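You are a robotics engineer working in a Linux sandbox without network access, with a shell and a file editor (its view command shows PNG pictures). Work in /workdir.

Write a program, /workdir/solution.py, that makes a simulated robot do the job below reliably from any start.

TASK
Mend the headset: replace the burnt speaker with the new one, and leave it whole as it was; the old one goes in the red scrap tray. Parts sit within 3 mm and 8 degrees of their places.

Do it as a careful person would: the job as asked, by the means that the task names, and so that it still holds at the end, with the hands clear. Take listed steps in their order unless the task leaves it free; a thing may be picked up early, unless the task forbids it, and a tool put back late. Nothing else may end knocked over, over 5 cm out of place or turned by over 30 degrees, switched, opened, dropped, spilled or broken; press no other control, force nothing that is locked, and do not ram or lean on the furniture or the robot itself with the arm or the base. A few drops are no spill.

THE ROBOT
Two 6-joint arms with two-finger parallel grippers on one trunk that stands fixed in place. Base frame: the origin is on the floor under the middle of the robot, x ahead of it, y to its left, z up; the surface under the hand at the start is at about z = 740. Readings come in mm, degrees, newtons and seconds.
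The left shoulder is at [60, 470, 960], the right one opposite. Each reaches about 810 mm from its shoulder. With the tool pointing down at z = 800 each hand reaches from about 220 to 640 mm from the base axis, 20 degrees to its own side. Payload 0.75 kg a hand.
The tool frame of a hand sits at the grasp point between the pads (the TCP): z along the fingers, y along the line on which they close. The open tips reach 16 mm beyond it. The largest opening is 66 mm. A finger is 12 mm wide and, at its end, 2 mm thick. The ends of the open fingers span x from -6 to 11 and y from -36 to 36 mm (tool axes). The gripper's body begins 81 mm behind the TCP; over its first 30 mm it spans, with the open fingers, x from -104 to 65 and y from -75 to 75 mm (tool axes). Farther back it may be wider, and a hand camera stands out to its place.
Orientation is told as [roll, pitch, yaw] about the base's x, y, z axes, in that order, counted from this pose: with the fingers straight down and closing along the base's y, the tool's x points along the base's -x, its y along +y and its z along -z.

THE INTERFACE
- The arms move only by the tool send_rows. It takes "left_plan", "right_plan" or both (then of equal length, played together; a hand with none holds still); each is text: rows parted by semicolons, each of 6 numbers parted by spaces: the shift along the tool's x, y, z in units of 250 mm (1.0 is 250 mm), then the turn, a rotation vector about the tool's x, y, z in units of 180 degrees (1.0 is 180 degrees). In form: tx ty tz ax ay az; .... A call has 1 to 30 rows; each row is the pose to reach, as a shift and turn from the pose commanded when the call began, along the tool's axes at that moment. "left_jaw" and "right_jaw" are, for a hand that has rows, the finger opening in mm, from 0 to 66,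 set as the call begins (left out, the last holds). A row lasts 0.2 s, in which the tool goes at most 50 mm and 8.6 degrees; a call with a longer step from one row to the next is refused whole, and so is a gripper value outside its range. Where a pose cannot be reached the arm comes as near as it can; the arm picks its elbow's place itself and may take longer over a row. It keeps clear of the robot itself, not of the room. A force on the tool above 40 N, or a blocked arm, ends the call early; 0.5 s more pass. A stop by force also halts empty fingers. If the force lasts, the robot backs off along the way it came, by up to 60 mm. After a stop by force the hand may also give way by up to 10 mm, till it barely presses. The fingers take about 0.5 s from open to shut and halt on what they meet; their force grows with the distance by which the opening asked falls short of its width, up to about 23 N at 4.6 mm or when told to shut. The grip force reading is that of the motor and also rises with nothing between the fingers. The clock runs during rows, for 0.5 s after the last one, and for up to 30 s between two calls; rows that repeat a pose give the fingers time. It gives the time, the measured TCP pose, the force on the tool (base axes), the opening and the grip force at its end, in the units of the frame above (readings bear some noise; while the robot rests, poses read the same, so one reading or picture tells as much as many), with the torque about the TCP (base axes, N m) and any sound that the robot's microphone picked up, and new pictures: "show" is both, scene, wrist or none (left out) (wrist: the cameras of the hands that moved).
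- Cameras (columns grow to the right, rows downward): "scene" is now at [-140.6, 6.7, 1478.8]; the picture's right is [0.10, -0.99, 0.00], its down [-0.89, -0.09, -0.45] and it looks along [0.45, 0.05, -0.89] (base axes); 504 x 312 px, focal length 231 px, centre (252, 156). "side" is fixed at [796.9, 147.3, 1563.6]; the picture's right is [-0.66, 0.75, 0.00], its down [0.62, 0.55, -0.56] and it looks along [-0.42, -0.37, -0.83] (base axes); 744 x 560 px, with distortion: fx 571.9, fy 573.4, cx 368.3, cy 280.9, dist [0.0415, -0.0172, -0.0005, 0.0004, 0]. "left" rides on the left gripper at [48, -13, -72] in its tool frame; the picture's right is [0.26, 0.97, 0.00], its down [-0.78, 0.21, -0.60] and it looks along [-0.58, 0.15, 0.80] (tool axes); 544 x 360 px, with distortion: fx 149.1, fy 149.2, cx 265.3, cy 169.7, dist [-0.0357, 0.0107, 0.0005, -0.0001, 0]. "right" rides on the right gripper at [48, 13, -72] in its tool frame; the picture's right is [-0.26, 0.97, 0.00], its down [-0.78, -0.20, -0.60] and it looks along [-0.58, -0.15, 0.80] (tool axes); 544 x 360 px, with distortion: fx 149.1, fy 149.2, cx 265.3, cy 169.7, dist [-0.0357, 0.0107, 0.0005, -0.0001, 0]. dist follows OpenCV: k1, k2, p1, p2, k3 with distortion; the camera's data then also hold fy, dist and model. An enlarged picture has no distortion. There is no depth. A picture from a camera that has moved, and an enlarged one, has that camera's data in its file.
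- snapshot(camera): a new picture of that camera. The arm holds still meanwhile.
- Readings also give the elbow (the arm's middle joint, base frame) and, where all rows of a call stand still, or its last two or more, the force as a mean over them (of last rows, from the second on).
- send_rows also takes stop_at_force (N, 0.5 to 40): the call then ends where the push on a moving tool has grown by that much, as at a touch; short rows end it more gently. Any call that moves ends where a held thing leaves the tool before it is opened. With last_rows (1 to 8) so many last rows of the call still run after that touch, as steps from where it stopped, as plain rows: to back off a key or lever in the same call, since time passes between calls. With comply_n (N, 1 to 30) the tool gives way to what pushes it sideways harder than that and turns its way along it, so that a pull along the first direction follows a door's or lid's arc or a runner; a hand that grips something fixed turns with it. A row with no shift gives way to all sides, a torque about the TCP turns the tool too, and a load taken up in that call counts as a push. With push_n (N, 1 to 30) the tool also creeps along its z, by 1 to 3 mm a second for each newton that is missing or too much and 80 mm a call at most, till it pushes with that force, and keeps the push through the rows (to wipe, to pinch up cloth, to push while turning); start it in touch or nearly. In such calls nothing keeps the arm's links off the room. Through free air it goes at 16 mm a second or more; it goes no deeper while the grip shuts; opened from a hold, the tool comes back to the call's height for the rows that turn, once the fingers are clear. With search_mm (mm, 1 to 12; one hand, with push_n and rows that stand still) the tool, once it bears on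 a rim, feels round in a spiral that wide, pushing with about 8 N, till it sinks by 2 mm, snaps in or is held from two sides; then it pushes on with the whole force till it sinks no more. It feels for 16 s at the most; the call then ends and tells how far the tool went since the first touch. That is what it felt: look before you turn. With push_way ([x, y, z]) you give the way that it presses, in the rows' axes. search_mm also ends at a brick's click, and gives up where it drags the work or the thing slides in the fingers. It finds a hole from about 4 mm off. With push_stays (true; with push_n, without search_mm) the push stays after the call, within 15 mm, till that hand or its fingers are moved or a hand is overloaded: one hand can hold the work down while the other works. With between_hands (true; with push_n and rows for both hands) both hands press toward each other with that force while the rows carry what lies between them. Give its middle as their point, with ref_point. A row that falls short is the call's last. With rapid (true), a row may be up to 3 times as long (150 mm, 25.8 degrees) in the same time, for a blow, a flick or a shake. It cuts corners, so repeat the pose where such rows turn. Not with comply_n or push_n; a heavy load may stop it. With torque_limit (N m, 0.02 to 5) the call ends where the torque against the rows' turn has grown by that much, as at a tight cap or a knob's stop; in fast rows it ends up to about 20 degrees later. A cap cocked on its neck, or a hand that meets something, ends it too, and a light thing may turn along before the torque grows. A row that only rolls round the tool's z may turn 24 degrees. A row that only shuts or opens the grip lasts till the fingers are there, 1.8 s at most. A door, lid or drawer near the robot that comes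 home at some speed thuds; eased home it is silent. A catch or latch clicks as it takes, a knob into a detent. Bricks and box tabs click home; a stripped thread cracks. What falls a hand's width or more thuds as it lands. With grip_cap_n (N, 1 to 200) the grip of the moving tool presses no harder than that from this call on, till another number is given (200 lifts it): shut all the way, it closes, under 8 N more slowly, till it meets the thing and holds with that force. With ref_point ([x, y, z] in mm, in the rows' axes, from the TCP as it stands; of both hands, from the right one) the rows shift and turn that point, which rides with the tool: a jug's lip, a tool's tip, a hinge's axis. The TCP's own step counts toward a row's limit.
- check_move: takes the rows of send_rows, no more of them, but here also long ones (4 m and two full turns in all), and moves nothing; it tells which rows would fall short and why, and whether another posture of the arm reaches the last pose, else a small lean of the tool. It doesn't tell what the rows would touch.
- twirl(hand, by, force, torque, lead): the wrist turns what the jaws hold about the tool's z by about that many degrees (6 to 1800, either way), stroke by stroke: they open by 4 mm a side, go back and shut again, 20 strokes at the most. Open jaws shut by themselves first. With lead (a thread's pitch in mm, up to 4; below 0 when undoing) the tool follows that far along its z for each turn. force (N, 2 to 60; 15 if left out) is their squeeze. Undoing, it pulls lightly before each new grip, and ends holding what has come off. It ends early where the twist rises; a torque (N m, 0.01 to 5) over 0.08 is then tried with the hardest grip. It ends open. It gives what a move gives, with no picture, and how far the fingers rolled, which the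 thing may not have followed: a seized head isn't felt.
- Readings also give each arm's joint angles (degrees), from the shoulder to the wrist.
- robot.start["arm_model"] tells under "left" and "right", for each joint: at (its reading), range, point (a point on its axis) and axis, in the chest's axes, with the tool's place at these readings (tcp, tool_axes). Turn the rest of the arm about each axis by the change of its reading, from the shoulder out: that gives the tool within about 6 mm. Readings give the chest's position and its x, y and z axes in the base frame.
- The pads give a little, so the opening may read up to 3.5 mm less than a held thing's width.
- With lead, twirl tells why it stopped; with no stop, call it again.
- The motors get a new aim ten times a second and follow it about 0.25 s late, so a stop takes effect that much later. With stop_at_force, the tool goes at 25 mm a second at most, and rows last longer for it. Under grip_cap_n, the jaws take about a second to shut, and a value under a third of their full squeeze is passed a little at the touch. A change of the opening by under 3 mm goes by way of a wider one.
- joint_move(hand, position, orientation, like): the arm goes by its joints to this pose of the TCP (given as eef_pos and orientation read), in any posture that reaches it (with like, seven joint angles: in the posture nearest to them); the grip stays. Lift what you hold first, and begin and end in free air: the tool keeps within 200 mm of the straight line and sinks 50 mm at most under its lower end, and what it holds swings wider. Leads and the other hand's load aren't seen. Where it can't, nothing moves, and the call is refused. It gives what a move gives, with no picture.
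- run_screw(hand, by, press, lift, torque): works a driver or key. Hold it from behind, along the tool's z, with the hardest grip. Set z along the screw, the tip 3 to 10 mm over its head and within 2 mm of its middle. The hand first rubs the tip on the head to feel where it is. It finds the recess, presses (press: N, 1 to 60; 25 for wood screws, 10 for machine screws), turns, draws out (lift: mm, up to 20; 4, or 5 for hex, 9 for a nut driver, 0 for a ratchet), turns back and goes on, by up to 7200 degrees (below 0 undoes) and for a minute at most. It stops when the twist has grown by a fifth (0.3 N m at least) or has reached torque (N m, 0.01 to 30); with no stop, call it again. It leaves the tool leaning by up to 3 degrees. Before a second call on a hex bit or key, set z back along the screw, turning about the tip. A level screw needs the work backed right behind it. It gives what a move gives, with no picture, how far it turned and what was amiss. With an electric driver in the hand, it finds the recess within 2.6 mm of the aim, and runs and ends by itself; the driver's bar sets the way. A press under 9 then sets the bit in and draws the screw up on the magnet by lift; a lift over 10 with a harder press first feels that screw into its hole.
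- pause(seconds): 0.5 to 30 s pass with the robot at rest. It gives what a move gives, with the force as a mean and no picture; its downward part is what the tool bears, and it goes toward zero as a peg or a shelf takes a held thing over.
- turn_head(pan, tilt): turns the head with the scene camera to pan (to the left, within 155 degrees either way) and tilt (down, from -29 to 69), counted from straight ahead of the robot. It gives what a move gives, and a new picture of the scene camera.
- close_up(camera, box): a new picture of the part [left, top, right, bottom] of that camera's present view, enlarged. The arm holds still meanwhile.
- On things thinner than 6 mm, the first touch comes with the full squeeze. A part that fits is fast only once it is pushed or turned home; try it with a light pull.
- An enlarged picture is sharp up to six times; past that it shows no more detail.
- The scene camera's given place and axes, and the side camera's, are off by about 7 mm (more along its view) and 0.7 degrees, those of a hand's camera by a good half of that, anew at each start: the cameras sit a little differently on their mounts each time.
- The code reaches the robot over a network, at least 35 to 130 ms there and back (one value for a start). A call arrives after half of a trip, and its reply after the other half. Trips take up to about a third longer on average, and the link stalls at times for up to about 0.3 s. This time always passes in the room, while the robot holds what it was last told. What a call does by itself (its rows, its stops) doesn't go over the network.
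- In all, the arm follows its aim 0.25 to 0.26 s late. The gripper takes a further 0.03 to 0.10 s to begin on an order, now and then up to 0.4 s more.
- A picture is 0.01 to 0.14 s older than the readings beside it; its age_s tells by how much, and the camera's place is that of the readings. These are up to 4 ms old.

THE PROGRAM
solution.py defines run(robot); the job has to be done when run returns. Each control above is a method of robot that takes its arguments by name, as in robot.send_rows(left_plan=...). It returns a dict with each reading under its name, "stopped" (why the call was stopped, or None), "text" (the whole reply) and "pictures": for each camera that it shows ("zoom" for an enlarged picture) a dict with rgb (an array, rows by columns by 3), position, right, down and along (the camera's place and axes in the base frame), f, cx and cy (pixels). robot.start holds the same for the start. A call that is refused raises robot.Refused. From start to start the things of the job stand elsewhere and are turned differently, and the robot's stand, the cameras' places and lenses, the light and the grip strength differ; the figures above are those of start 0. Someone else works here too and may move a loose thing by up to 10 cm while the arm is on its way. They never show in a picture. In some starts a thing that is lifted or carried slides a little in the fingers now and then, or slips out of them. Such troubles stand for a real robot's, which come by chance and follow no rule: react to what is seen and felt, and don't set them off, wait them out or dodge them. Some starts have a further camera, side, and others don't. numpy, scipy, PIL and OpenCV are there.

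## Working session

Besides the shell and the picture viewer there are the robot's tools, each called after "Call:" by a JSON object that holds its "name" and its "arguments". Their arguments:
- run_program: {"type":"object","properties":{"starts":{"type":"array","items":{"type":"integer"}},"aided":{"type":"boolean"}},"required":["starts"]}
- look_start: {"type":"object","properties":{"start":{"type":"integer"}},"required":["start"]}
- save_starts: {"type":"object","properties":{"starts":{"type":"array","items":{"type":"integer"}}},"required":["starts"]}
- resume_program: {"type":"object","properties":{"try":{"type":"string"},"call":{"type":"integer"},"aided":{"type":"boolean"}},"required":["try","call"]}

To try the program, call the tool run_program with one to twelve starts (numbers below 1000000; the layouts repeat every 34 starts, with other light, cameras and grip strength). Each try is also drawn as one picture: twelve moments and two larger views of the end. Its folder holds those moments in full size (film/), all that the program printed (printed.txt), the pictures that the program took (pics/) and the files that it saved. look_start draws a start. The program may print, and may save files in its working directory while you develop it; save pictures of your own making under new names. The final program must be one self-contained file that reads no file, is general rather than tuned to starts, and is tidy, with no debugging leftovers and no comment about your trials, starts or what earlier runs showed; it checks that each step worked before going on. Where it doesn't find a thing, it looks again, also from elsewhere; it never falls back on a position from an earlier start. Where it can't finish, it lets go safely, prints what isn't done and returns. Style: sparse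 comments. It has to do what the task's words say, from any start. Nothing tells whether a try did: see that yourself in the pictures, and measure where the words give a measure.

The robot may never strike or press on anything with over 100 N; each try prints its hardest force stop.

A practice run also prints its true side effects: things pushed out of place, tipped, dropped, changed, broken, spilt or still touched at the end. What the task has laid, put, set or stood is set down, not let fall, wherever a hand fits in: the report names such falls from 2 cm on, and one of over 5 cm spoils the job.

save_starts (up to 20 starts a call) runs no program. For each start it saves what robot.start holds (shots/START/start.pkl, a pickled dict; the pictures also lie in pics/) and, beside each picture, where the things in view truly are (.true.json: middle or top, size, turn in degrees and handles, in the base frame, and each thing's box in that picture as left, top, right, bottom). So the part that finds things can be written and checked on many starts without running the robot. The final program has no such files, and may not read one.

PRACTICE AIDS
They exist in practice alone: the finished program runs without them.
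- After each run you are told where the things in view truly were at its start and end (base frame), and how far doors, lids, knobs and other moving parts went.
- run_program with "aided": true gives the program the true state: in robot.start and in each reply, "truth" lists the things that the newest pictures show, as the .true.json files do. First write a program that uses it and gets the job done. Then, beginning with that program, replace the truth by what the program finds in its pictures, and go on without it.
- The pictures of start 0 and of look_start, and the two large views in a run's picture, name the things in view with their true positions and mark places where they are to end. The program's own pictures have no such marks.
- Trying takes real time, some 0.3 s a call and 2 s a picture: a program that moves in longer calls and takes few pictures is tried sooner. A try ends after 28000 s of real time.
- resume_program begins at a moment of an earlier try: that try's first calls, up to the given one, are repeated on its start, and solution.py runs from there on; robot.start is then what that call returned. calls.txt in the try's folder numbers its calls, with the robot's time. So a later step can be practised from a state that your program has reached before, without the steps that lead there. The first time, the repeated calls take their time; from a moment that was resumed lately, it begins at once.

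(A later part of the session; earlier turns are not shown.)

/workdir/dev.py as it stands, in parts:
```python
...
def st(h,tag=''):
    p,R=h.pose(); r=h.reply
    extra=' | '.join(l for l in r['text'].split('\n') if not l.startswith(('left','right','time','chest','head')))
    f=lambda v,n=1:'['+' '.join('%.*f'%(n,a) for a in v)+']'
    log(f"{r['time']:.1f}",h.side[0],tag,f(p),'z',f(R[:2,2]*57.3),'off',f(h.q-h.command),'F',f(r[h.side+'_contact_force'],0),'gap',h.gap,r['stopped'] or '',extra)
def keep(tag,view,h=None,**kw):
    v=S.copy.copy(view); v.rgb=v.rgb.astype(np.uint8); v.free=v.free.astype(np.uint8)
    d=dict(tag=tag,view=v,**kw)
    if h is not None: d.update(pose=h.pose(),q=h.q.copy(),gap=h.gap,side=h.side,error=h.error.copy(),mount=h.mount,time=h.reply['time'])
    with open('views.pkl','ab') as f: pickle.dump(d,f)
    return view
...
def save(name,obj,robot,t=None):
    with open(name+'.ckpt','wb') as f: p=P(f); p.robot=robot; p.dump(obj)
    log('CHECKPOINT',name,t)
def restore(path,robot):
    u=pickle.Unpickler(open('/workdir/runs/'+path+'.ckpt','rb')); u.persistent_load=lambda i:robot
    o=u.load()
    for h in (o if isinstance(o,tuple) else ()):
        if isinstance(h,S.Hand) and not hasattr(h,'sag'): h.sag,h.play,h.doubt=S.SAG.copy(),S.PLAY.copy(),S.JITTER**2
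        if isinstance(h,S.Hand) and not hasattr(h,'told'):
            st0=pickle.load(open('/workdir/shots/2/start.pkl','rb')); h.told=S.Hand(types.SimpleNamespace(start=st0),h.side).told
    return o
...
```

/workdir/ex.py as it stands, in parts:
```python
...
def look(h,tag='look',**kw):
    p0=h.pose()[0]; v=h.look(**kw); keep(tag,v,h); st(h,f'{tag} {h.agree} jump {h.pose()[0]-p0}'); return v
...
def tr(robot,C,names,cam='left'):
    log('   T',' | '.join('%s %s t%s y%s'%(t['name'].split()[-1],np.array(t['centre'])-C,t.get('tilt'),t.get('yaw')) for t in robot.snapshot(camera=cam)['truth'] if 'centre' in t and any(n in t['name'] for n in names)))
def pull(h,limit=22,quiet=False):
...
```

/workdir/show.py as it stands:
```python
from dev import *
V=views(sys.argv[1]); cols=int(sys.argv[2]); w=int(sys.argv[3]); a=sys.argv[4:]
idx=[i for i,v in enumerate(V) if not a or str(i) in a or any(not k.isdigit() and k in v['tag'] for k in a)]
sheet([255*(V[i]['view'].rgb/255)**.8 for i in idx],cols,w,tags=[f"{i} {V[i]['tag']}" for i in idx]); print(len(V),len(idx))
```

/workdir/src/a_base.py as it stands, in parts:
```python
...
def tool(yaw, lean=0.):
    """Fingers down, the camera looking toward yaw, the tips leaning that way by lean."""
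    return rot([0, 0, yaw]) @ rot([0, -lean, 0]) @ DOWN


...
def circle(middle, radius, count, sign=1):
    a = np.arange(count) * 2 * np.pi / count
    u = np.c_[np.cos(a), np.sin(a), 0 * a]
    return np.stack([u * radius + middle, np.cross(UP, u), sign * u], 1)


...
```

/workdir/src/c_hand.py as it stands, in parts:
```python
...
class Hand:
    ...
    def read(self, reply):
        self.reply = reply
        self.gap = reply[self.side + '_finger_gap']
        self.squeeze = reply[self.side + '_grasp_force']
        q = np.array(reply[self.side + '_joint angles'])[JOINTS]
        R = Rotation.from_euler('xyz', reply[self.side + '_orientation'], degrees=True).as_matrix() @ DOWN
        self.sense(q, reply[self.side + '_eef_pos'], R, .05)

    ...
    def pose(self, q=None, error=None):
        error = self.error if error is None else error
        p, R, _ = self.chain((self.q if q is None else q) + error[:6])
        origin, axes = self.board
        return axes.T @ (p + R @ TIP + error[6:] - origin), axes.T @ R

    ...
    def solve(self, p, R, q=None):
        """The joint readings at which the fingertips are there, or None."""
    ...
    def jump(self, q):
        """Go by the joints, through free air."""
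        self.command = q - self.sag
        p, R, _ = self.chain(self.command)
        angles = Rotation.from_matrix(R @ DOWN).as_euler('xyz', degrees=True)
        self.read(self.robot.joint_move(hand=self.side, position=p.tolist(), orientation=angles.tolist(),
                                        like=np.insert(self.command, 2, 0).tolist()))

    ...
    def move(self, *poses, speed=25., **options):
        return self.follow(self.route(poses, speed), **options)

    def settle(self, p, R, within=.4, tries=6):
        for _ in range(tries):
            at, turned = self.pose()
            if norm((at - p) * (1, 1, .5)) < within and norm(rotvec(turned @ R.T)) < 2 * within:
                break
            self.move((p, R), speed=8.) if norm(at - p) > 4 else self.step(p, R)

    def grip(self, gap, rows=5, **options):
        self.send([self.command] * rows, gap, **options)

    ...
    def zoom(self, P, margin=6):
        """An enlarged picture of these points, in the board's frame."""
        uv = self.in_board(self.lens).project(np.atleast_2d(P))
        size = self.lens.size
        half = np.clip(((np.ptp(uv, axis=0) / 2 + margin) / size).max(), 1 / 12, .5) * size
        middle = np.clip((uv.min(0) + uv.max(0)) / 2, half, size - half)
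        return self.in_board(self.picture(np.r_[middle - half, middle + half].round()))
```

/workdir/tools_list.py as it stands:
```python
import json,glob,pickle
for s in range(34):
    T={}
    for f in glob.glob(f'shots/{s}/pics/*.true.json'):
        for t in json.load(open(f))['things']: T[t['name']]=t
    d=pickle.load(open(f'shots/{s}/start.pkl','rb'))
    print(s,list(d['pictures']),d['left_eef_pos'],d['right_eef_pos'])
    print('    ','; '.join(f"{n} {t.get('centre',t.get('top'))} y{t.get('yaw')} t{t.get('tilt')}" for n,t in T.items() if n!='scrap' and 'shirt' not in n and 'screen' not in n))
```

View /workdir/pics/m1.png

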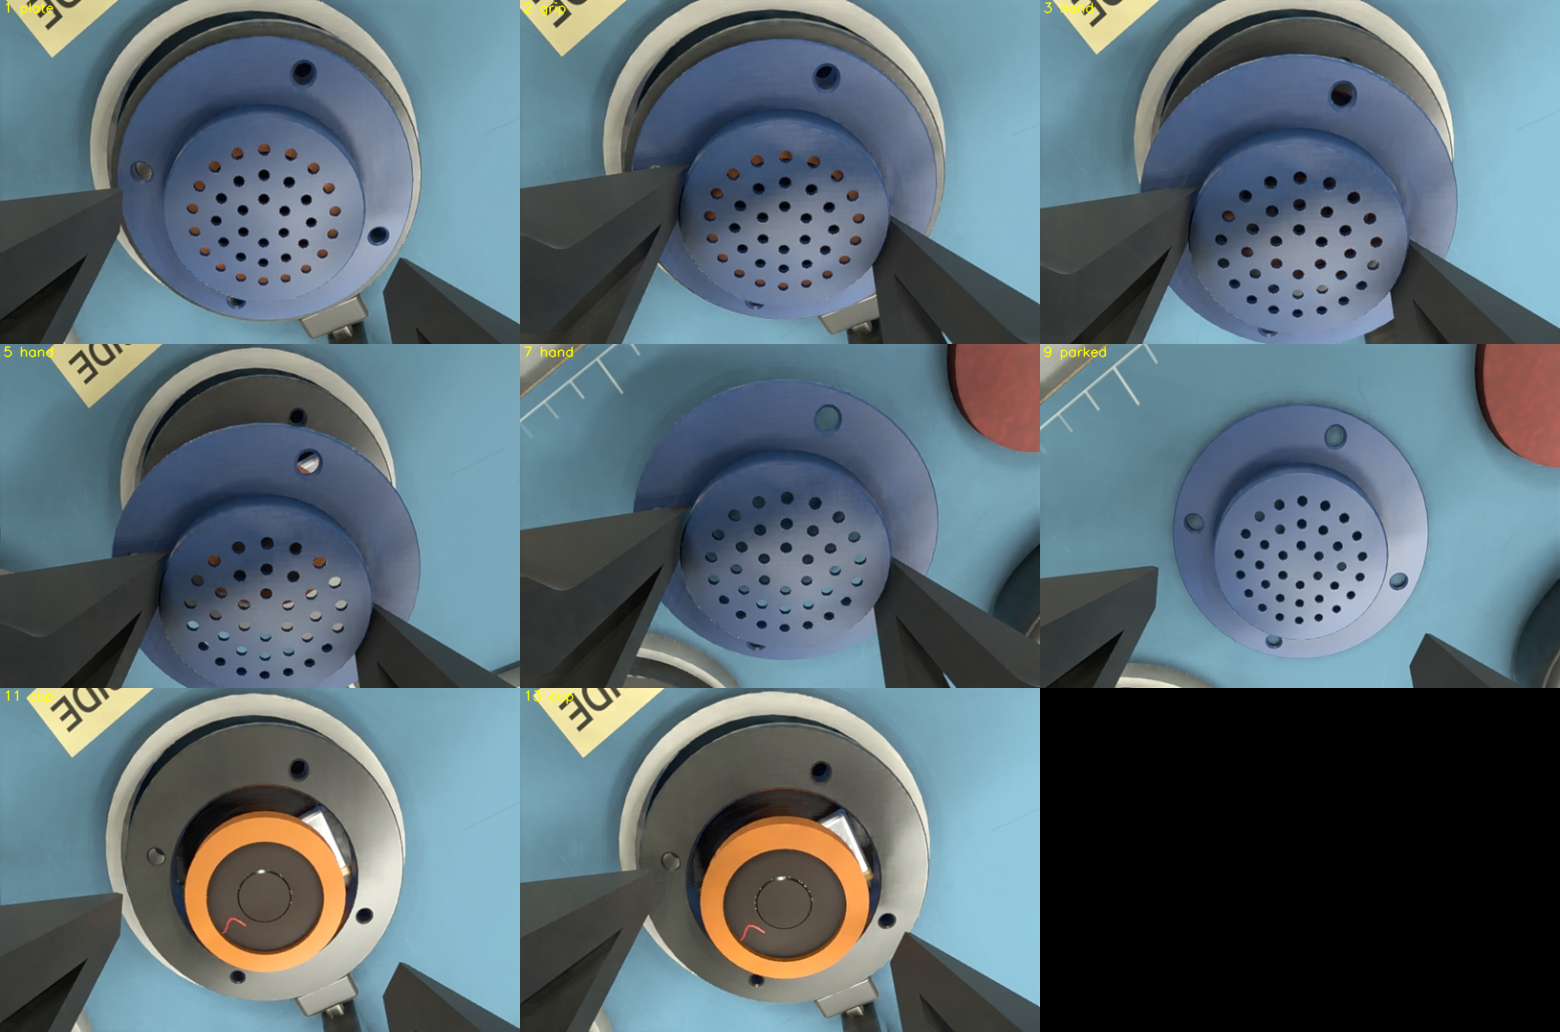

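```bash
cd /workdir
tail -1 runs/024_start2/calls.txt | cut -c1-200
cat > solution.py <<'E'
import sys; sys.path.insert(0,'/workdir')
from ex import *
N=['gasket','speaker']
def park(robot,h,C,P,T,top,gap,zs):
    h.move((h.pose()[0]*(1,1,0)+UP*805,h.pose()[1]),speed=8); look(h); keep('hand',h.zoom(circle(h.pose()[0],40,12)[:,0]),h); tr(robot,C,N)
    h.move((P+UP*805,T),(P+UP*top,T)); look(h); keep('hand',h.zoom(circle(h.pose()[0],40,12)[:,0]),h)
    for z in zs:
        h.move((P+UP*z,T),speed=3,free=z>zs[1]); st(h,'down')
        if h.pose()[0][2]>z+1.5: break
    h.grip(gap); h.move((P+UP*790,T),speed=10); look(h); keep('parked',h.zoom(circle(P+UP*755,35,12)[:,0]),h); tr(robot,C,N)
def run(robot):
    L,R,C=restore('024_start2/a',robot); h=L
    T=tool(-45); c=vec(1,1.5,0)
    h.grip(56)
    h.settle(c+UP*786,T); h.move((c+UP*774.5,T),speed=3); st(h,'at')
    h.grip(0,grip_cap_n=10); st(h,'grip'); keep('grip',h.zoom(circle(UP*774,42,12)[:,0]),h)
    pull(h,limit=12); tr(robot,C,N); keep('hand',h.zoom(circle(UP*780,42,12)[:,0]),h)
    park(robot,h,C,vec(35,105,0),T,775,56,(762,758,755,752,749))
    h.move((h.pose()[0]*(1,1,0)+UP*810,T),(c+UP*810,T),(c+UP*790,T),jaw=50); look(h); keep('cup',h.zoom(circle(UP*774,45,12)[:,0]),h); tr(robot,C,N)
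    h.settle(c+UP*786,T); h.move((c+UP*771,T),speed=3); st(h,'at')
    h.grip(0,grip_cap_n=12); st(h,'grip'); keep('grip',h.zoom(circle(UP*774,42,12)[:,0]),h)
    pull(h,limit=18); tr(robot,C,N); keep('hand',h.zoom(circle(UP*780,42,12)[:,0]),h)
    park(robot,h,C,vec(-80,-180,0),tool(-60),785,50,(770,766,763,760,757,754))
    h.move((h.pose()[0]*(1,1,0)+UP*815,tool(-60)),(c+UP*815,T),(c+UP*790,T),jaw=64); look(h); keep('cup',h.zoom(circle(UP*774,45,12)[:,0]),h)
    h.move((c+UP*790,tool(0,20))); look(h); keep('cup',h.zoom(circle(UP*774,45,12)[:,0]),h)
    save('a',(L,R,C),robot,h.reply['time'])
E
```

```text
378 319.6 s close_up
```

Call:
{"name": "resume_program", "arguments": {"try": "runs/024_start2", "call": 378, "aided": true}}

```text
start 2: the program crashed; ended at 370 s after 62 calls; force stops 0; side effects: hp dead is still touched; picture: runs/025_start2/film.png
truly, at the start (base frame, mm): new speaker middle [324.0, -85.0, 758.0], turned -99.0 degrees; red dust screen middle [423.0, 20.0, 777.0], turned -90.0 degrees; black ear pad middle [423.0, 20.0, 780.0], turned -90.0 degrees; scrap top [312.0, -232.0, 755.0], turned -158.0 degrees; red scrap tray middle [312.0, -232.0, 760.0], turned -158.0 degrees; black headset middle [482.0, -49.0, 772.0], turned -90.0 degrees; blue project board middle [452.0, 2.0, 765.0], turned -90.0 degrees
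truly, at the end (base frame, mm): new speaker middle [324.0, -85.0, 758.0], turned -99.0 degrees; orange gasket middle [461.0, 122.0, 754.0], turned -88.0 degrees; blue speaker plate middle [376.0, 119.0, 757.0], turned -91.0 degrees; white pin middle [557.0, 157.0, 762.0], turned -176.0 degrees; white pin middle [557.0, 197.0, 762.0], turned -74.0 degrees; white pin middle [535.0, 171.0, 760.0], turned 155.0 degrees; red dust screen middle [366.0, 206.0, 755.0], turned -91.0 degrees; black ear pad middle [464.0, 208.0, 764.0], turned -89.0 degrees; burnt speaker middle [423.0, 23.0, 802.0], turned -89.0 degrees; scrap top [312.0, -232.0, 755.0], turned -158.0 degrees; blue project board middle [452.0, 2.0, 765.0], turned -90.0 degrees; black headset middle [482.0, -49.0, 774.0], turned -91.0 degrees; red scrap tray middle [312.0, -232.0, 760.0], turned -158.0 degrees; headset leaflet middle [782.0, -58.0, 873.0], turned -85.0 degrees; green t-shirt middle [619.0, -472.0, 773.0]; yellow basket middle [632.0, -466.0, 770.0], turned -90.0 degrees
Traceback (most recent call last):
  File "solution.py", line 23, in run
    park(robot,h,C,vec(-80,-180,0),tool(-60),785,50,(770,766,763,760,757,754))
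    ~~~~^^^^^^^^^^^^^^^^^^^^^^^^^^^^^^^^^^^^^^^^^^^^^^^^^^^^^^^^^^^^^^^^^^^^^^
  File "solution.py", line 6, in park
    h.move((P+UP*805,T),(P+UP*top,T)); look(h); keep('hand',h.zoom(circle(h.pose()[0],40,12)[:,0]),h)
    ~~~~~~^^^^^^^^^^^^^^^^^^^^^^^^^^^
  File "/workdir/src/c_hand.py", line 188, in move
    return self.follow(self.route(poses, speed), **options)
                       ~~~~~~~~~~^^^^^^^^^^^^^^
  File "/workdir/src/c_hand.py", line 183, in route
    raise Trouble('the %s arm cannot reach %s' % (self.side, p1.round()))
S.Trouble: the left arm cannot reach [ -80. -180.  805.]
```

```bash
cd /workdir && cat runs/025_start2/dev.txt | cut -c1-200; python3 show.py runs/025_start2 3 520 grip hand parked cup
```

```text
325.2 l at [1.4 3.4 774.0] z [-0.0 0.0] off [-0.0 0.2 0.4 -0.1 -0.1 0.1] F [0 0 1] gap 55.7  
327.6 l grip [-0.2 2.5 772.8] z [-0.2 0.0] off [0.1 0.3 0.4 0.1 -0.1 -0.0] F [-4 3 3] gap 45.2  
328.5 l pull 0.0 [1.1 1.9 779.6] z [0.3 -0.4] off [0.1 1.7 1.2 -0.0 -0.3 -0.1] F [3 -4 -2] gap 45.2  
329.2 l pull 0.0 [-0.1 3.1 778.9] z [-0.0 -0.1] off [-0.1 0.1 1.7 -0.1 -0.9 -0.2] F [2 -1 -0] gap 45.2  
330.0 l pull 1.3 [-0.6 3.8 779.8] z [-0.2 0.1] off [-0.1 0.3 1.5 -0.1 -0.3 -0.2] F [-4 5 -0] gap 45.2  
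330.8 l pull 1.7 [0.4 2.5 782.9] z [-0.1 -0.1] off [-0.1 0.4 0.9 -0.1 0.0 -0.2] F [-2 3 1] gap 45.2  
331.5 l pull 0.7 [0.8 1.1 788.8] z [0.2 -0.4] off [-0.1 2.0 0.9 -0.1 -0.2 -0.2] F [3 -4 -1] gap 45.2  
   T speaker [ -99. -105.  758.] t0 y-99.0 | gasket [  3.   1. 792.] t1 y-88.0 | plate [-47.  99. 757.] t0 y-91.0 | speaker [  2.   2. 770.] t0 y-89.0
333.2 l look (168, 241) jump [0.01 0.35 0.28] [0.2 1.7 804.0] z [0.3 -0.5] off [-0.1 2.2 1.3 -0.1 -0.4 -0.1] F [0 -0 -2] gap 45.2  
   T speaker [ -99. -105.  758.] t0 y-99.0 | gasket [  2.   1. 807.] t1 y-88.0 | plate [-47.  99. 757.] t0 y-91.0 | speaker [  2.   2. 770.] t0 y-89.0
335.8 l look (138, 158) jump [ 0.01  1.18 -0.42] [34.5 107.0 775.9] z [0.0 0.2] off [0.2 0.1 0.3 -0.2 0.2 0.4] F [-0 -1 1] gap 45.2  
338.1 l down [35.6 104.4 761.3] z [-0.2 0.1] off [-0.1 0.5 0.5 -0.1 0.6 -0.2] F [-3 3 1] gap 45.2  
339.3 l down [35.4 104.6 758.4] z [-0.0 -0.1] off [-0.1 0.6 -0.1 0.0 0.5 -0.0] F [2 -0 1] gap 45.2  
340.4 l down [34.9 104.4 755.5] z [0.1 -0.3] off [-0.1 0.2 0.3 0.0 0.0 0.1] F [0 -0 0] gap 45.2  
341.6 l down [35.5 103.9 753.4] z [0.1 -0.3] off [-0.1 0.2 0.8 0.0 0.0 0.1] F [-2 2 0] gap 45.2  
342.9 l down [36.1 103.2 752.6] z [0.2 -0.3] off [-0.1 0.1 0.5 0.0 0.6 0.3] F [-5 4 7] gap 45.2  
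346.3 l look (151, 179) jump [0.14 0.06 0.05] [36.7 105.3 792.1] z [0.2 -0.3] off [0.0 2.1 0.8 -0.0 0.0 0.2] F [0 0 -3] gap 55.7  
   T speaker [ -99. -105.  758.] t0 y-99.0 | gasket [ 38. 102. 754.] t0 y-88.0 | plate [-47.  99. 757.] t0 y-91.0 | speaker [  2.   2. 770.] t0 y-89.0
348.8 l look (158, 218) jump [-0.5  -0.63 -0.02] [-2.7 -0.6 788.6] z [-0.1 0.0] off [0.2 0.1 0.5 0.0 0.1 0.1] F [1 -1 1] gap 49.7  
   T speaker [ -99. -105.  758.] t0 y-99.0 | gasket [ 38. 102. 754.] t0 y-88.0 | plate [-47.  99. 757.] t0 y-91.0 | speaker [  2.   2. 770.] t0 y-89.0
356.0 l at [1.2 2.1 770.8] z [-0.2 0.2] off [-0.1 0.5 -0.6 -0.1 0.8 0.1] F [0 -1 6] gap 49.8  
358.2 l grip [0.2 1.1 768.7] z [-0.1 0.2] off [0.0 0.7 -0.5 -0.2 0.5 0.2] F [2 -2 8] gap 39.0  
359.0 l pull 0.0 [0.5 0.9 770.7] z [0.0 0.1] off [0.1 2.2 0.5 -0.2 0.2 0.2] F [4 -5 -2] gap 39.0  
359.7 l pull 0.0 [0.5 0.9 771.0] z [0.1 0.0] off [0.1 2.2 0.8 -0.1 -0.3 0.2] F [3 -3 -2] gap 39.0  
360.5 l pull 0.7 [0.6 0.9 771.2] z [0.1 0.0] off [0.1 2.2 0.9 -0.1 -0.3 0.2] F [2 -4 -3] gap 39.0  
361.2 l pull 1.5 [0.5 1.0 772.7] z [0.0 0.1] off [0.1 2.2 0.7 -0.1 0.1 0.2] F [-2 2 -2] gap 39.0  
362.0 l pull 1.5 [1.6 -0.6 777.0] z [0.2 -0.1] off [0.1 2.5 -0.1 -0.1 0.5 0.3] F [-1 1 -2] gap 39.0  
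362.7 l pull 0.0 [0.2 1.0 776.1] z [-0.0 0.2] off [0.1 2.5 -0.3 -0.1 -0.0 0.3] F [5 -6 -2] gap 39.0  
363.6 l pull 1.5 [-0.5 2.1 776.2] z [-0.2 0.4] off [0.0 2.5 -0.2 -0.1 0.4 0.2] F [4 -4 -1] gap 39.0  
364.3 l pull 2.3 [0.3 1.2 778.1] z [0.1 0.0] off [0.1 2.3 0.3 -0.1 0.1 0.2] F [4 -7 -2] gap 39.0  
365.2 l pull 2.1 [1.4 -0.0 781.8] z [0.2 -0.1] off [0.0 0.6 0.3 -0.1 0.3 0.2] F [-4 6 -0] gap 39.0  
366.1 l pull 0.8 [-0.4 1.7 781.0] z [-0.3 0.4] off [0.1 2.7 -0.5 -0.1 0.4 0.1] F [5 -7 -2] gap 39.0  
366.9 l pull 2.2 [0.3 1.0 782.4] z [0.0 0.1] off [0.1 2.5 -0.1 -0.1 0.4 0.2] F [3 -5 -2] gap 39.0  
367.6 l pull 2.2 [1.0 0.1 786.2] z [0.1 -0.0] off [0.1 2.5 0.3 -0.1 0.4 0.1] F [-0 -0 -2] gap 39.0  
368.4 l pull 0.8 [-0.3 1.8 788.9] z [-0.1 0.3] off [0.1 2.1 -0.1 -0.1 0.4 0.1] F [2 -2 -1] gap 39.0  
   T speaker [ -99. -105.  758.] t0 y-99.0 | gasket [ 38. 102. 754.] t0 y-88.0 | plate [-47.  99. 757.] t0 y-91.0 | speaker [  1.   2. 790.] t1 y-89.0
370.1 l look (161, 229) jump [-0.14  0.18  0.04] [-1.1 2.8 801.0] z [-0.2 0.4] off [0.1 2.3 1.1 -0.1 -0.3 0.2] F [0 -1 -2] gap 39.0  
   T speaker [ -99. -105.  758.] t0 y-99.0 | gasket [ 38. 102. 754.] t0 y-88.0 | plate [-47.  99. 757.] t0 y-91.0 | speaker [  0.   3. 802.] t1 y-89.0
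14 9
```

View /workdir/pics/m1.png

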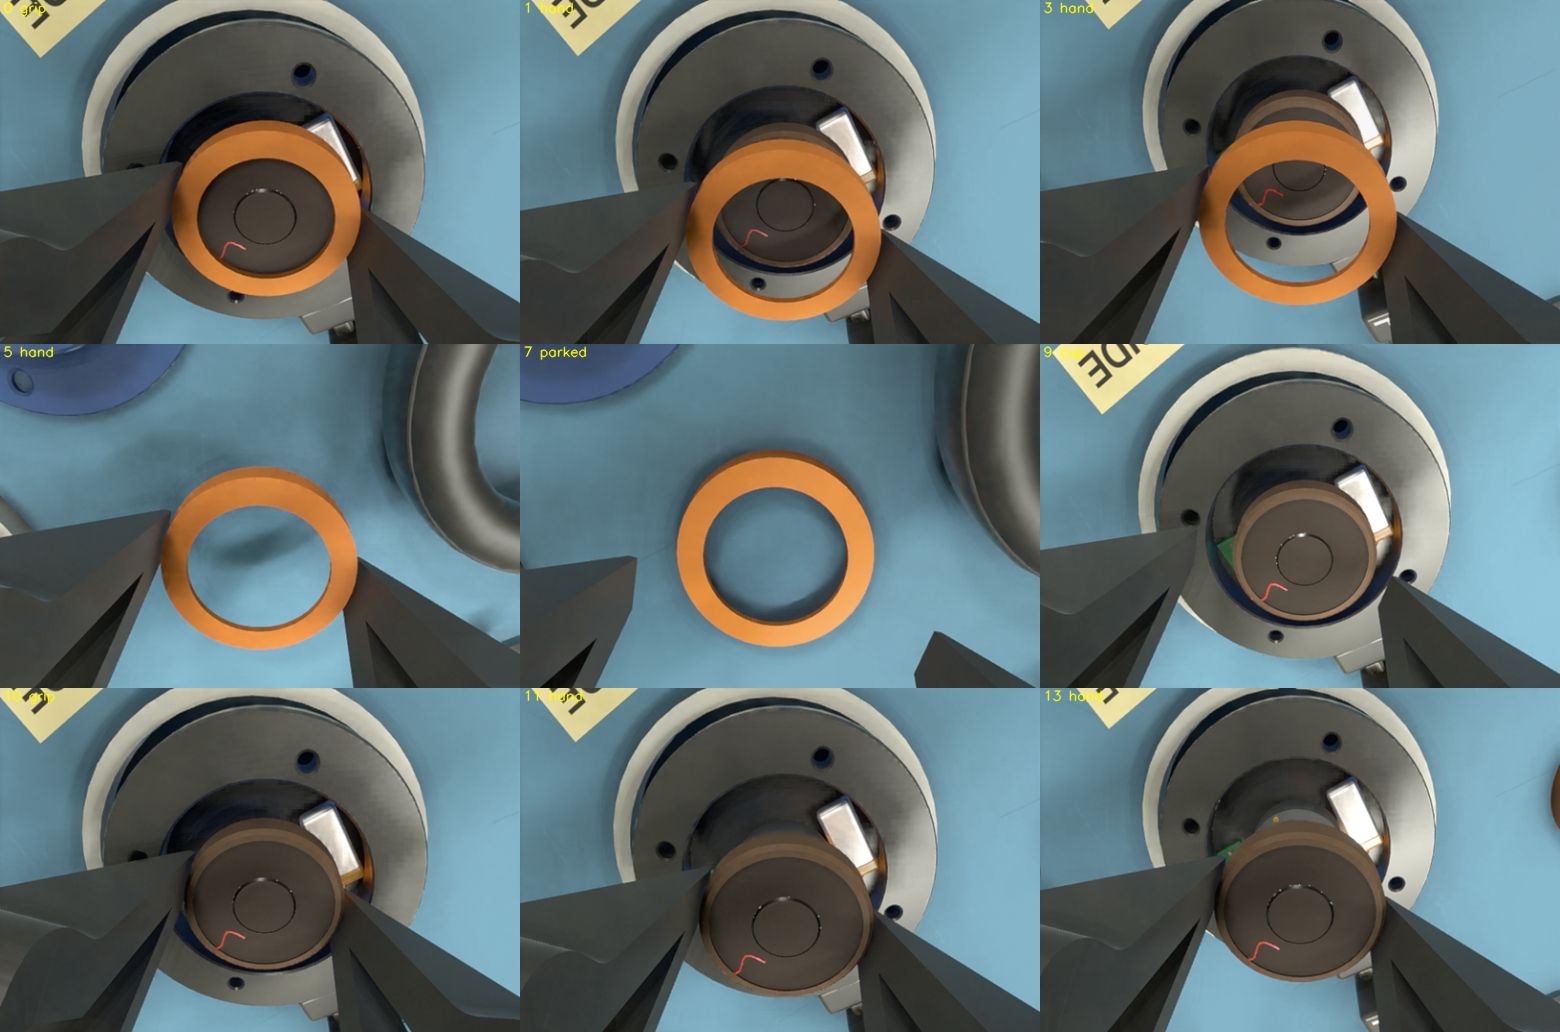

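```bash
cd /workdir
tail -6 runs/025_start2/calls.txt | cut -c1-200; python3 tools_list.py | cut -c1-170
cat > solution.py <<'E'
import sys; sys.path.insert(0,'/workdir')
from ex import *
N=['gasket','speaker']
def run(robot):
    L,R,C=restore('024_start2/a',robot); h=L
    h.read(robot.start); h.command=h.q-h.sag; h.jump(h.solve(vec(0,0,830),tool(-45)))
    T=tool(-45); c=vec(1,1.5,0); P=vec(-85,-20,0)
    h.move((P+UP*820,T),(P+UP*785,T)); look(h)
    for z in (768,764,761,758,755):
        h.move((P+UP*z,T),speed=3,free=z>763); st(h,'down')
        if h.pose()[0][2]>z+1.5: break
    h.grip(52); h.move((P+UP*800,T),speed=10); look(h); keep('parked',h.zoom(circle(P+UP*755,35,12)[:,0]),h); tr(robot,C,N)
    h.move((c+UP*815,T),(c+UP*790,T),jaw=64); look(h); keep('cup',h.zoom(circle(UP*774,45,12)[:,0]),h); keep('cup',h.zoom(circle(UP*764,22,12)[:,0]),h)
    h.move((c+UP*790,tool(0,20))); look(h); keep('cup',h.zoom(circle(UP*774,45,12)[:,0]),h); keep('cup',h.zoom(circle(UP*764,22,12)[:,0]),h)
    h.move((c+UP*790,tool(-100,0))); look(h); keep('cup',h.zoom(circle(UP*774,45,12)[:,0]),h); keep('cup',h.zoom(circle(UP*764,22,12)[:,0]),h)
    P=vec(-99,-105,0); T=tool(-60,10)
    h.move((c+UP*820,T),(P+UP*820,T),(P+UP*790,T)); look(h); keep('new',h.zoom(circle(P+UP*760,30,12)[:,0]),h)
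    save('a',(L,R,C),robot,h.reply['time'])
E
```

```text
435 368.4 s snapshot
436 368.5 s close_up
437 370.1 s send_rows
438 370.1 s snapshot
439 370.4 s close_up
440 370.4 s snapshot
0 ['scene', 'right', 'left', 'side'] [350.6, 31.2, 1006.3] [390.0, -315.6, 1101.1]
     new speaker [298.0, -28.0, 753.0] y-30.0 t37; black ear pad [423.0, -80.0, 780.0] y-90.0 t0; blue project board [452.0, -98.0, 765.0] y-90.0 t0; black headset [482.0
1 ['scene', 'right', 'left', 'side'] [282.6, 57.9, 1061.7] [329.4, -328.8, 1083.8]
     new speaker [307.0, -356.0, 753.0] y-93.0 t39; black ear pad [373.0, -30.0, 780.0] y-90.0 t0; red scrap tray [437.0, -288.0, 760.0] y-90.0 t0; blue project board [40
2 ['scene', 'right', 'left', 'side'] [326.8, 133.2, 1024.7] [323.6, -140.9, 1010.3]
     new speaker [324.0, -85.0, 758.0] y-99.0 t0; black ear pad [423.0, 20.0, 780.0] y-90.0 t0; red scrap tray [312.0, -232.0, 760.0] y-158.0 t0; black headset [482.0, -4
3 ['scene', 'right', 'left', 'side'] [347.4, 56.8, 971.4] [304.3, -179.6, 1097.0]
     new speaker [321.0, -276.0, 758.0] y31.0 t0; black ear pad [373.0, 20.0, 780.0] y-90.0 t0; blue project board [402.0, 2.0, 765.0] y-90.0 t0; black headset [432.0, -4
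4 ['scene', 'right', 'left', 'side'] [329.8, 127.2, 1051.8] [363.0, -205.9, 1053.1]
     new speaker [328.0, -184.0, 758.0] y-30.0 t0; black ear pad [423.0, 20.0, 780.0] y-90.0 t0; red scrap tray [487.0, -238.0, 760.0] y-90.0 t0; black headset [482.0, -4
5 ['scene', 'right', 'left', 'side'] [340.0, 93.6, 1026.4] [314.2, -161.0, 1091.5]
     new speaker [393.0, -309.0, 749.0] y56.0 t15; black ear pad [423.0, 20.0, 780.0] y-90.0 t0; blue project board [452.0, 2.0, 765.0] y-90.0 t0; black headset [482.0, -
6 ['scene', 'right', 'left', 'side'] [271.2, 98.9, 1062.1] [365.9, -198.6, 994.7]
     new speaker [354.0, -243.0, 758.0] y-61.0 t0; black ear pad [423.0, 20.0, 780.0] y-90.0 t0; red scrap tray [487.0, -238.0, 760.0] y-90.0 t0; black headset [482.0, -4
7 ['scene', 'right', 'left', 'side'] [284.6, 45.9, 1055.8] [445.3, -336.1, 1006.8]
     new speaker [373.0, -309.0, 749.0] y12.0 t15; black ear pad [423.0, 20.0, 780.0] y-90.0 t0; red scrap tray [487.0, -238.0, 760.0] y-90.0 t0; yellow basket [632.0, -4
8 ['scene', 'right', 'left', 'side'] [286.3, 34.0, 1037.8] [302.4, -183.9, 1080.6]
     new speaker [289.0, -124.0, 758.0] y32.0 t0; black ear pad [373.0, -30.0, 780.0] y-90.0 t0; blue project board [402.0, -48.0, 765.0] y-90.0 t0; black headset [432.0,
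9 ['scene', 'right', 'left', 'side'] [273.3, 93.7, 1085.4] [329.6, -125.9, 1050.2]
     new speaker [335.0, 68.0, 758.0] y-20.0 t0; black ear pad [423.0, 20.0, 780.0] y-90.0 t0; black headset [482.0, -49.0, 772.0] y-90.0 t0; blue project board [452.0, 2
10 ['scene', 'right', 'left', 'side'] [345.3, 68.9, 998.2] [315.9, -157.8, 1087.5]
     new speaker [348.0, -230.0, 758.0] y142.0 t0; black ear pad [423.0, 20.0, 780.0] y-90.0 t0; blue project board [452.0, 2.0, 765.0] y-90.0 t0; black headset [482.0, -
11 ['scene', 'right', 'left', 'side'] [283.7, 54.1, 1044.9] [445.8, -392.3, 1050.9]
     new speaker [321.0, -246.0, 758.0] y-162.0 t0; black ear pad [423.0, -30.0, 780.0] y-90.0 t0; red scrap tray [389.0, -360.0, 758.0] y-14.0 t10; blue project board [4
12 ['scene', 'right', 'left', 'side'] [270.8, 100.0, 1059.0] [306.3, -175.8, 1061.9]
     new speaker [281.0, -114.0, 747.0] y9.0 t0; black ear pad [423.0, 20.0, 780.0] y-90.0 t0; red scrap tray [465.0, -235.0, 760.0] y160.0 t0; black headset [482.0, -49.
13 ['scene', 'right', 'left', 'side'] [275.0, 88.5, 1067.8] [438.0, -288.1, 1001.5]
     new speaker [286.0, -243.0, 747.0] y-14.0 t0; black ear pad [423.0, 20.0, 780.0] y-90.0 t0; red scrap tray [409.0, -270.0, 760.0] y-79.0 t0; black headset [482.0, -4
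14 ['scene', 'right', 'left', 'side'] [320.9, 148.1, 1061.3] [323.3, -140.2, 1052.1]
     new speaker [338.0, 56.0, 758.0] y-35.0 t0; blue speaker plate [423.0, 20.0, 773.0] y-90.0 t0; black ear pad [423.0, 20.0, 780.0] y-90.0 t0; black headset [482.0, -4
15 ['scene', 'right', 'left', 'side'] [333.1, 115.1, 1025.9] [308.6, -172.3, 1087.6]
     new speaker [336.0, -261.0, 758.0] y-86.0 t0; black ear pad [423.0, 20.0, 780.0] y-90.0 t0; blue project board [452.0, 2.0, 765.0] y-90.0 t0; black headset [482.0, -
16 ['scene', 'right', 'left', 'side'] [345.5, 69.6, 1012.3] [314.2, -159.8, 1056.8]
     new speaker [339.0, -308.0, 752.0] y-15.0 t35; black ear pad [423.0, 20.0, 780.0] y-90.0 t0; blue project board [452.0, 2.0, 765.0] y-90.0 t0; black headset [482.0, 
17 ['scene', 'right', 'left', 'side'] [349.2, 46.5, 971.3] [292.8, -198.6, 1096.2]
     new speaker [307.0, -344.0, 758.0] y-40.0 t0; black ear pad [373.0, -30.0, 780.0] y-90.0 t0; blue project board [402.0, -48.0, 765.0] y-90.0 t0; black headset [432.0
18 ['scene', 'right', 'left', 'side'] [348.7, 47.9, 971.5] [311.4, -165.7, 1096.0]
     new speaker [310.0, -264.0, 758.0] y178.0 t0; blue speaker plate [323.0, 20.0, 773.0] y-90.0 t0; black ear pad [323.0, 20.0, 780.0] y-90.0 t0; blue project board [35
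19 ['scene', 'right', 'left', 'side'] [273.6, 93.1, 1065.8] [313.1, -164.0, 1089.2]
     new speaker [309.0, -229.0, 758.0] y-134.0 t0; black ear pad [423.0, 20.0, 780.0] y-90.0 t0; red scrap tray [431.0, -231.0, 760.0] y61.0 t0; black headset [482.0, -4
20 ['scene', 'right', 'left', 'side'] [287.3, 22.8, 1035.8] [342.6, -310.0, 1081.4]
     new speaker [353.0, -303.0, 758.0] y127.0 t0; black ear pad [373.0, -30.0, 780.0] y-90.0 t0; blue project board [402.0, -48.0, 765.0] y-90.0 t0; black headset [432.0
21 ['scene', 'right', 'left', 'side'] [329.0, 128.9, 1024.7] [407.6, -242.7, 1033.2]
     new speaker [472.0, -239.0, 758.0] y135.0 t0; black ear pad [423.0, 20.0, 780.0] y-90.0 t0; red scrap tray [320.0, -104.0, 760.0] y89.0 t0; black headset [482.0, -49
22 ['scene', 'right', 'left', 'side'] [342.2, 84.7, 1037.2] [352.8, -223.2, 1073.0]
     new speaker [327.0, -18.0, 758.0] y77.0 t0; black ear pad [423.0, 20.0, 780.0] y-90.0 t0; blue project board [452.0, 2.0, 765.0] y-90.0 t0; black headset [482.0, -49
23 ['scene', 'right', 'left', 'side'] [264.2, 118.5, 1075.5] [379.9, -171.2, 972.7]
     new speaker [300.0, 47.0, 754.0] y-161.0 t43; black ear pad [423.0, 20.0, 780.0] y-90.0 t0; black headset [482.0, -49.0, 772.0] y-90.0 t0; red scrap tray [414.0, -28
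24 ['scene', 'right', 'left', 'side'] [333.4, 115.2, 1023.2] [326.9, -131.9, 1017.6]
     new speaker [278.0, 53.0, 758.0] y-19.0 t0; black ear pad [373.0, 20.0, 780.0] y-90.0 t0; black headset [432.0, -49.0, 772.0] y-90.0 t0; blue project board [402.0, 2
25 ['scene', 'right', 'left', 'side'] [336.5, 107.0, 1041.4] [395.7, -288.8, 1001.9]
     new speaker [318.0, -173.0, 758.0] y69.0 t0; blue speaker plate [423.0, 20.0, 773.0] y-90.0 t0; black ear pad [423.0, 20.0, 780.0] y-90.0 t0; red scrap tray [361.0, 
26 ['scene', 'right', 'left', 'side'] [339.9, 91.2, 971.7] [358.9, -213.4, 1014.4]
     new speaker [299.0, -30.0, 754.0] y-157.0 t40; black ear pad [423.0, 20.0, 780.0] y-90.0 t0; blue project board [452.0, 2.0, 765.0] y-90.0 t0; red scrap tray [435.0,
27 ['scene', 'right', 'left', 'side'] [346.2, 63.7, 971.5] [317.1, -156.0, 1064.3]
     new speaker [281.0, -236.0, 747.0] y175.0 t0; black ear pad [423.0, 20.0, 780.0] y-90.0 t0; blue project board [452.0, 2.0, 765.0] y-90.0 t0; black headset [482.0, -
28 ['scene', 'right', 'left', 'side'] [271.9, 97.9, 1060.8] [308.4, -171.8, 1085.7]
     new speaker [318.0, 80.0, 758.0] y-113.0 t0; black ear pad [423.0, 20.0, 780.0] y-90.0 t0; red scrap tray [458.0, -216.0, 760.0] y-179.0 t0; black headset [482.0, -4
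29 ['scene', 'right', 'left', 'side'] [347.8, 54.9, 1009.6] [382.0, -286.8, 1008.1]
     new speaker [325.0, -279.0, 758.0] y-157.0 t0; black ear pad [423.0, 20.0, 780.0] y-90.0 t0; red scrap tray [428.0, -285.0, 760.0] y161.0 t0; blue project board [452
30 ['scene', 'right', 'left', 'side'] [270.9, 99.3, 1067.0] [332.9, -116.8, 1011.8]
     new speaker [440.0, 108.0, 758.0] y36.0 t0; black ear pad [423.0, 20.0, 780.0] y-90.0 t0; red scrap tray [359.0, -227.0, 760.0] y-110.0 t0; black headset [482.0, -49
31 ['scene', 'right', 'left', 'side'] [345.7, 68.6, 999.8] [360.5, -210.6, 1041.8]
     new speaker [308.0, -225.0, 758.0] y162.0 t0; black ear pad [423.0, 20.0, 780.0] y-90.0 t0; blue project board [452.0, 2.0, 765.0] y-90.0 t0; black headset [482.0, -
32 ['scene', 'right', 'left', 'side'] [342.9, 81.1, 1000.7] [313.6, -162.8, 1092.5]
     new speaker [297.0, -135.0, 753.0] y58.0 t36; black ear pad [423.0, 20.0, 780.0] y-90.0 t0; blue project board [452.0, 2.0, 765.0] y-90.0 t0; black headset [482.0, -
33 ['scene', 'right', 'left', 'side'] [335.3, 110.7, 1044.6] [342.0, -239.4, 1038.5]
     new speaker [321.0, -198.0, 758.0] y103.0 t0; black ear pad [423.0, 20.0, 780.0] y-90.0 t0; red scrap tray [487.0, -238.0, 760.0] y-90.0 t0; blue project board [452.
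```

Call:
{"name": "resume_program", "arguments": {"try": "runs/025_start2", "call": 437, "aided": true}}

```text
start 2: the program ran to its end; ended at 398 s after 28 calls; force stops 0; side effects: none; picture: runs/026_start2/film.png
truly, at the start (base frame, mm): new speaker middle [324.0, -85.0, 758.0], turned -99.0 degrees; red dust screen middle [423.0, 20.0, 777.0], turned -90.0 degrees; black ear pad middle [423.0, 20.0, 780.0], turned -90.0 degrees; scrap top [312.0, -232.0, 755.0], turned -158.0 degrees; red scrap tray middle [312.0, -232.0, 760.0], turned -158.0 degrees; black headset middle [482.0, -49.0, 772.0], turned -90.0 degrees; blue project board middle [452.0, 2.0, 765.0], turned -90.0 degrees
truly, at the end (base frame, mm): new speaker middle [324.0, -85.0, 758.0], turned -99.0 degrees; orange gasket middle [460.0, 123.0, 754.0], turned -88.0 degrees; blue speaker plate middle [376.0, 119.0, 757.0], turned -91.0 degrees; white pin middle [557.0, 77.0, 762.0], turned -90.0 degrees; white pin middle [557.0, 157.0, 762.0], turned -176.0 degrees; white pin middle [557.0, 197.0, 762.0], turned -74.0 degrees; white pin middle [535.0, 171.0, 760.0], turned 155.0 degrees; red dust screen middle [366.0, 206.0, 755.0], turned -91.0 degrees; black ear pad middle [464.0, 208.0, 764.0], turned -89.0 degrees; burnt speaker middle [341.0, 0.0, 758.0], turned -88.0 degrees; scrap top [312.0, -232.0, 755.0], turned -158.0 degrees; black headset middle [482.0, -49.0, 774.0], turned -91.0 degrees; red scrap tray middle [312.0, -232.0, 760.0], turned -158.0 degrees; blue project board middle [452.0, 2.0, 765.0], turned -90.0 degrees; green t-shirt middle [619.0, -472.0, 773.0]; yellow basket middle [632.0, -466.0, 770.0], turned -90.0 degrees
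```

```bash
cd /workdir && d=$(ls -d runs/* | tail -1); cat $d/dev.txt | cut -c1-200; python3 show.py $d 3 520 parked cup new
```

```text
373.0 l look (109, 183) jump [-0.74  0.2  -0.17] [-85.7 -18.7 782.5] z [0.1 -0.1] off [-0.2 0.4 0.5 -0.1 -0.3 -0.3] F [1 -0 1] gap 39.2  
375.2 l down [-84.7 -20.7 768.3] z [-0.2 0.3] off [-0.1 0.9 0.1 -0.2 0.7 -0.3] F [-2 4 1] gap 39.2  
376.3 l down [-85.0 -21.2 765.4] z [-0.1 -0.2] off [0.1 2.6 -0.4 0.1 0.5 -0.2] F [4 -6 -1] gap 39.2  
377.7 l down [-85.0 -20.4 760.8] z [-0.0 -0.1] off [0.1 0.7 -0.2 0.1 0.3 -0.2] F [0 -1 0] gap 39.2  
378.6 l down [-85.5 -19.6 758.5] z [-0.0 -0.1] off [0.1 0.4 0.2 0.1 0.2 -0.2] F [1 -1 1] gap 39.2  
379.9 l down [-85.7 -19.1 755.9] z [-0.2 0.1] off [0.1 0.4 0.7 0.1 0.5 -0.3] F [-2 5 0] gap 39.2  
383.6 l look (116, 194) jump [-0.15  0.32 -0.29] [-84.9 -19.6 799.9] z [0.2 -0.3] off [-0.2 2.2 1.2 0.1 -0.7 -0.3] F [1 -0 -1] gap 52.0  
   T speaker [ -99. -105.  758.] t0 y-99.0 | gasket [ 37. 103. 754.] t0 y-88.0 | plate [-47.  99. 757.] t0 y-91.0 | speaker [-82. -20. 758.] t0 y-88.0
385.9 l look (144, 218) jump [ 0.49  0.44 -0.06] [2.9 3.3 790.7] z [0.0 0.1] off [-0.1 0.4 0.1 -0.0 0.1 0.0] F [0 -1 -0] gap 63.9  
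389.1 l look (73, 115) jump [-0.43  0.53  0.29] [-1.2 1.0 790.8] z [19.3 -0.2] off [-0.2 2.2 0.1 0.4 0.0 -0.5] F [3 -5 -1] gap 63.9  
393.9 l look (122, 164) jump [ 0.32 -0.13 -0.62] [0.7 2.1 788.0] z [0.5 0.3] off [0.1 -0.0 1.9 -0.1 -0.9 0.2] F [-5 4 0] gap 63.9  
398.0 l look (79, 145) jump [ 0.36  0.35 -1.07] [-101.0 -106.0 787.9] z [4.8 -8.1] off [0.2 0.8 -0.3 0.1 0.5 0.1] F [0 -1 1] gap 63.9  
CHECKPOINT a 398.0
14 8
```

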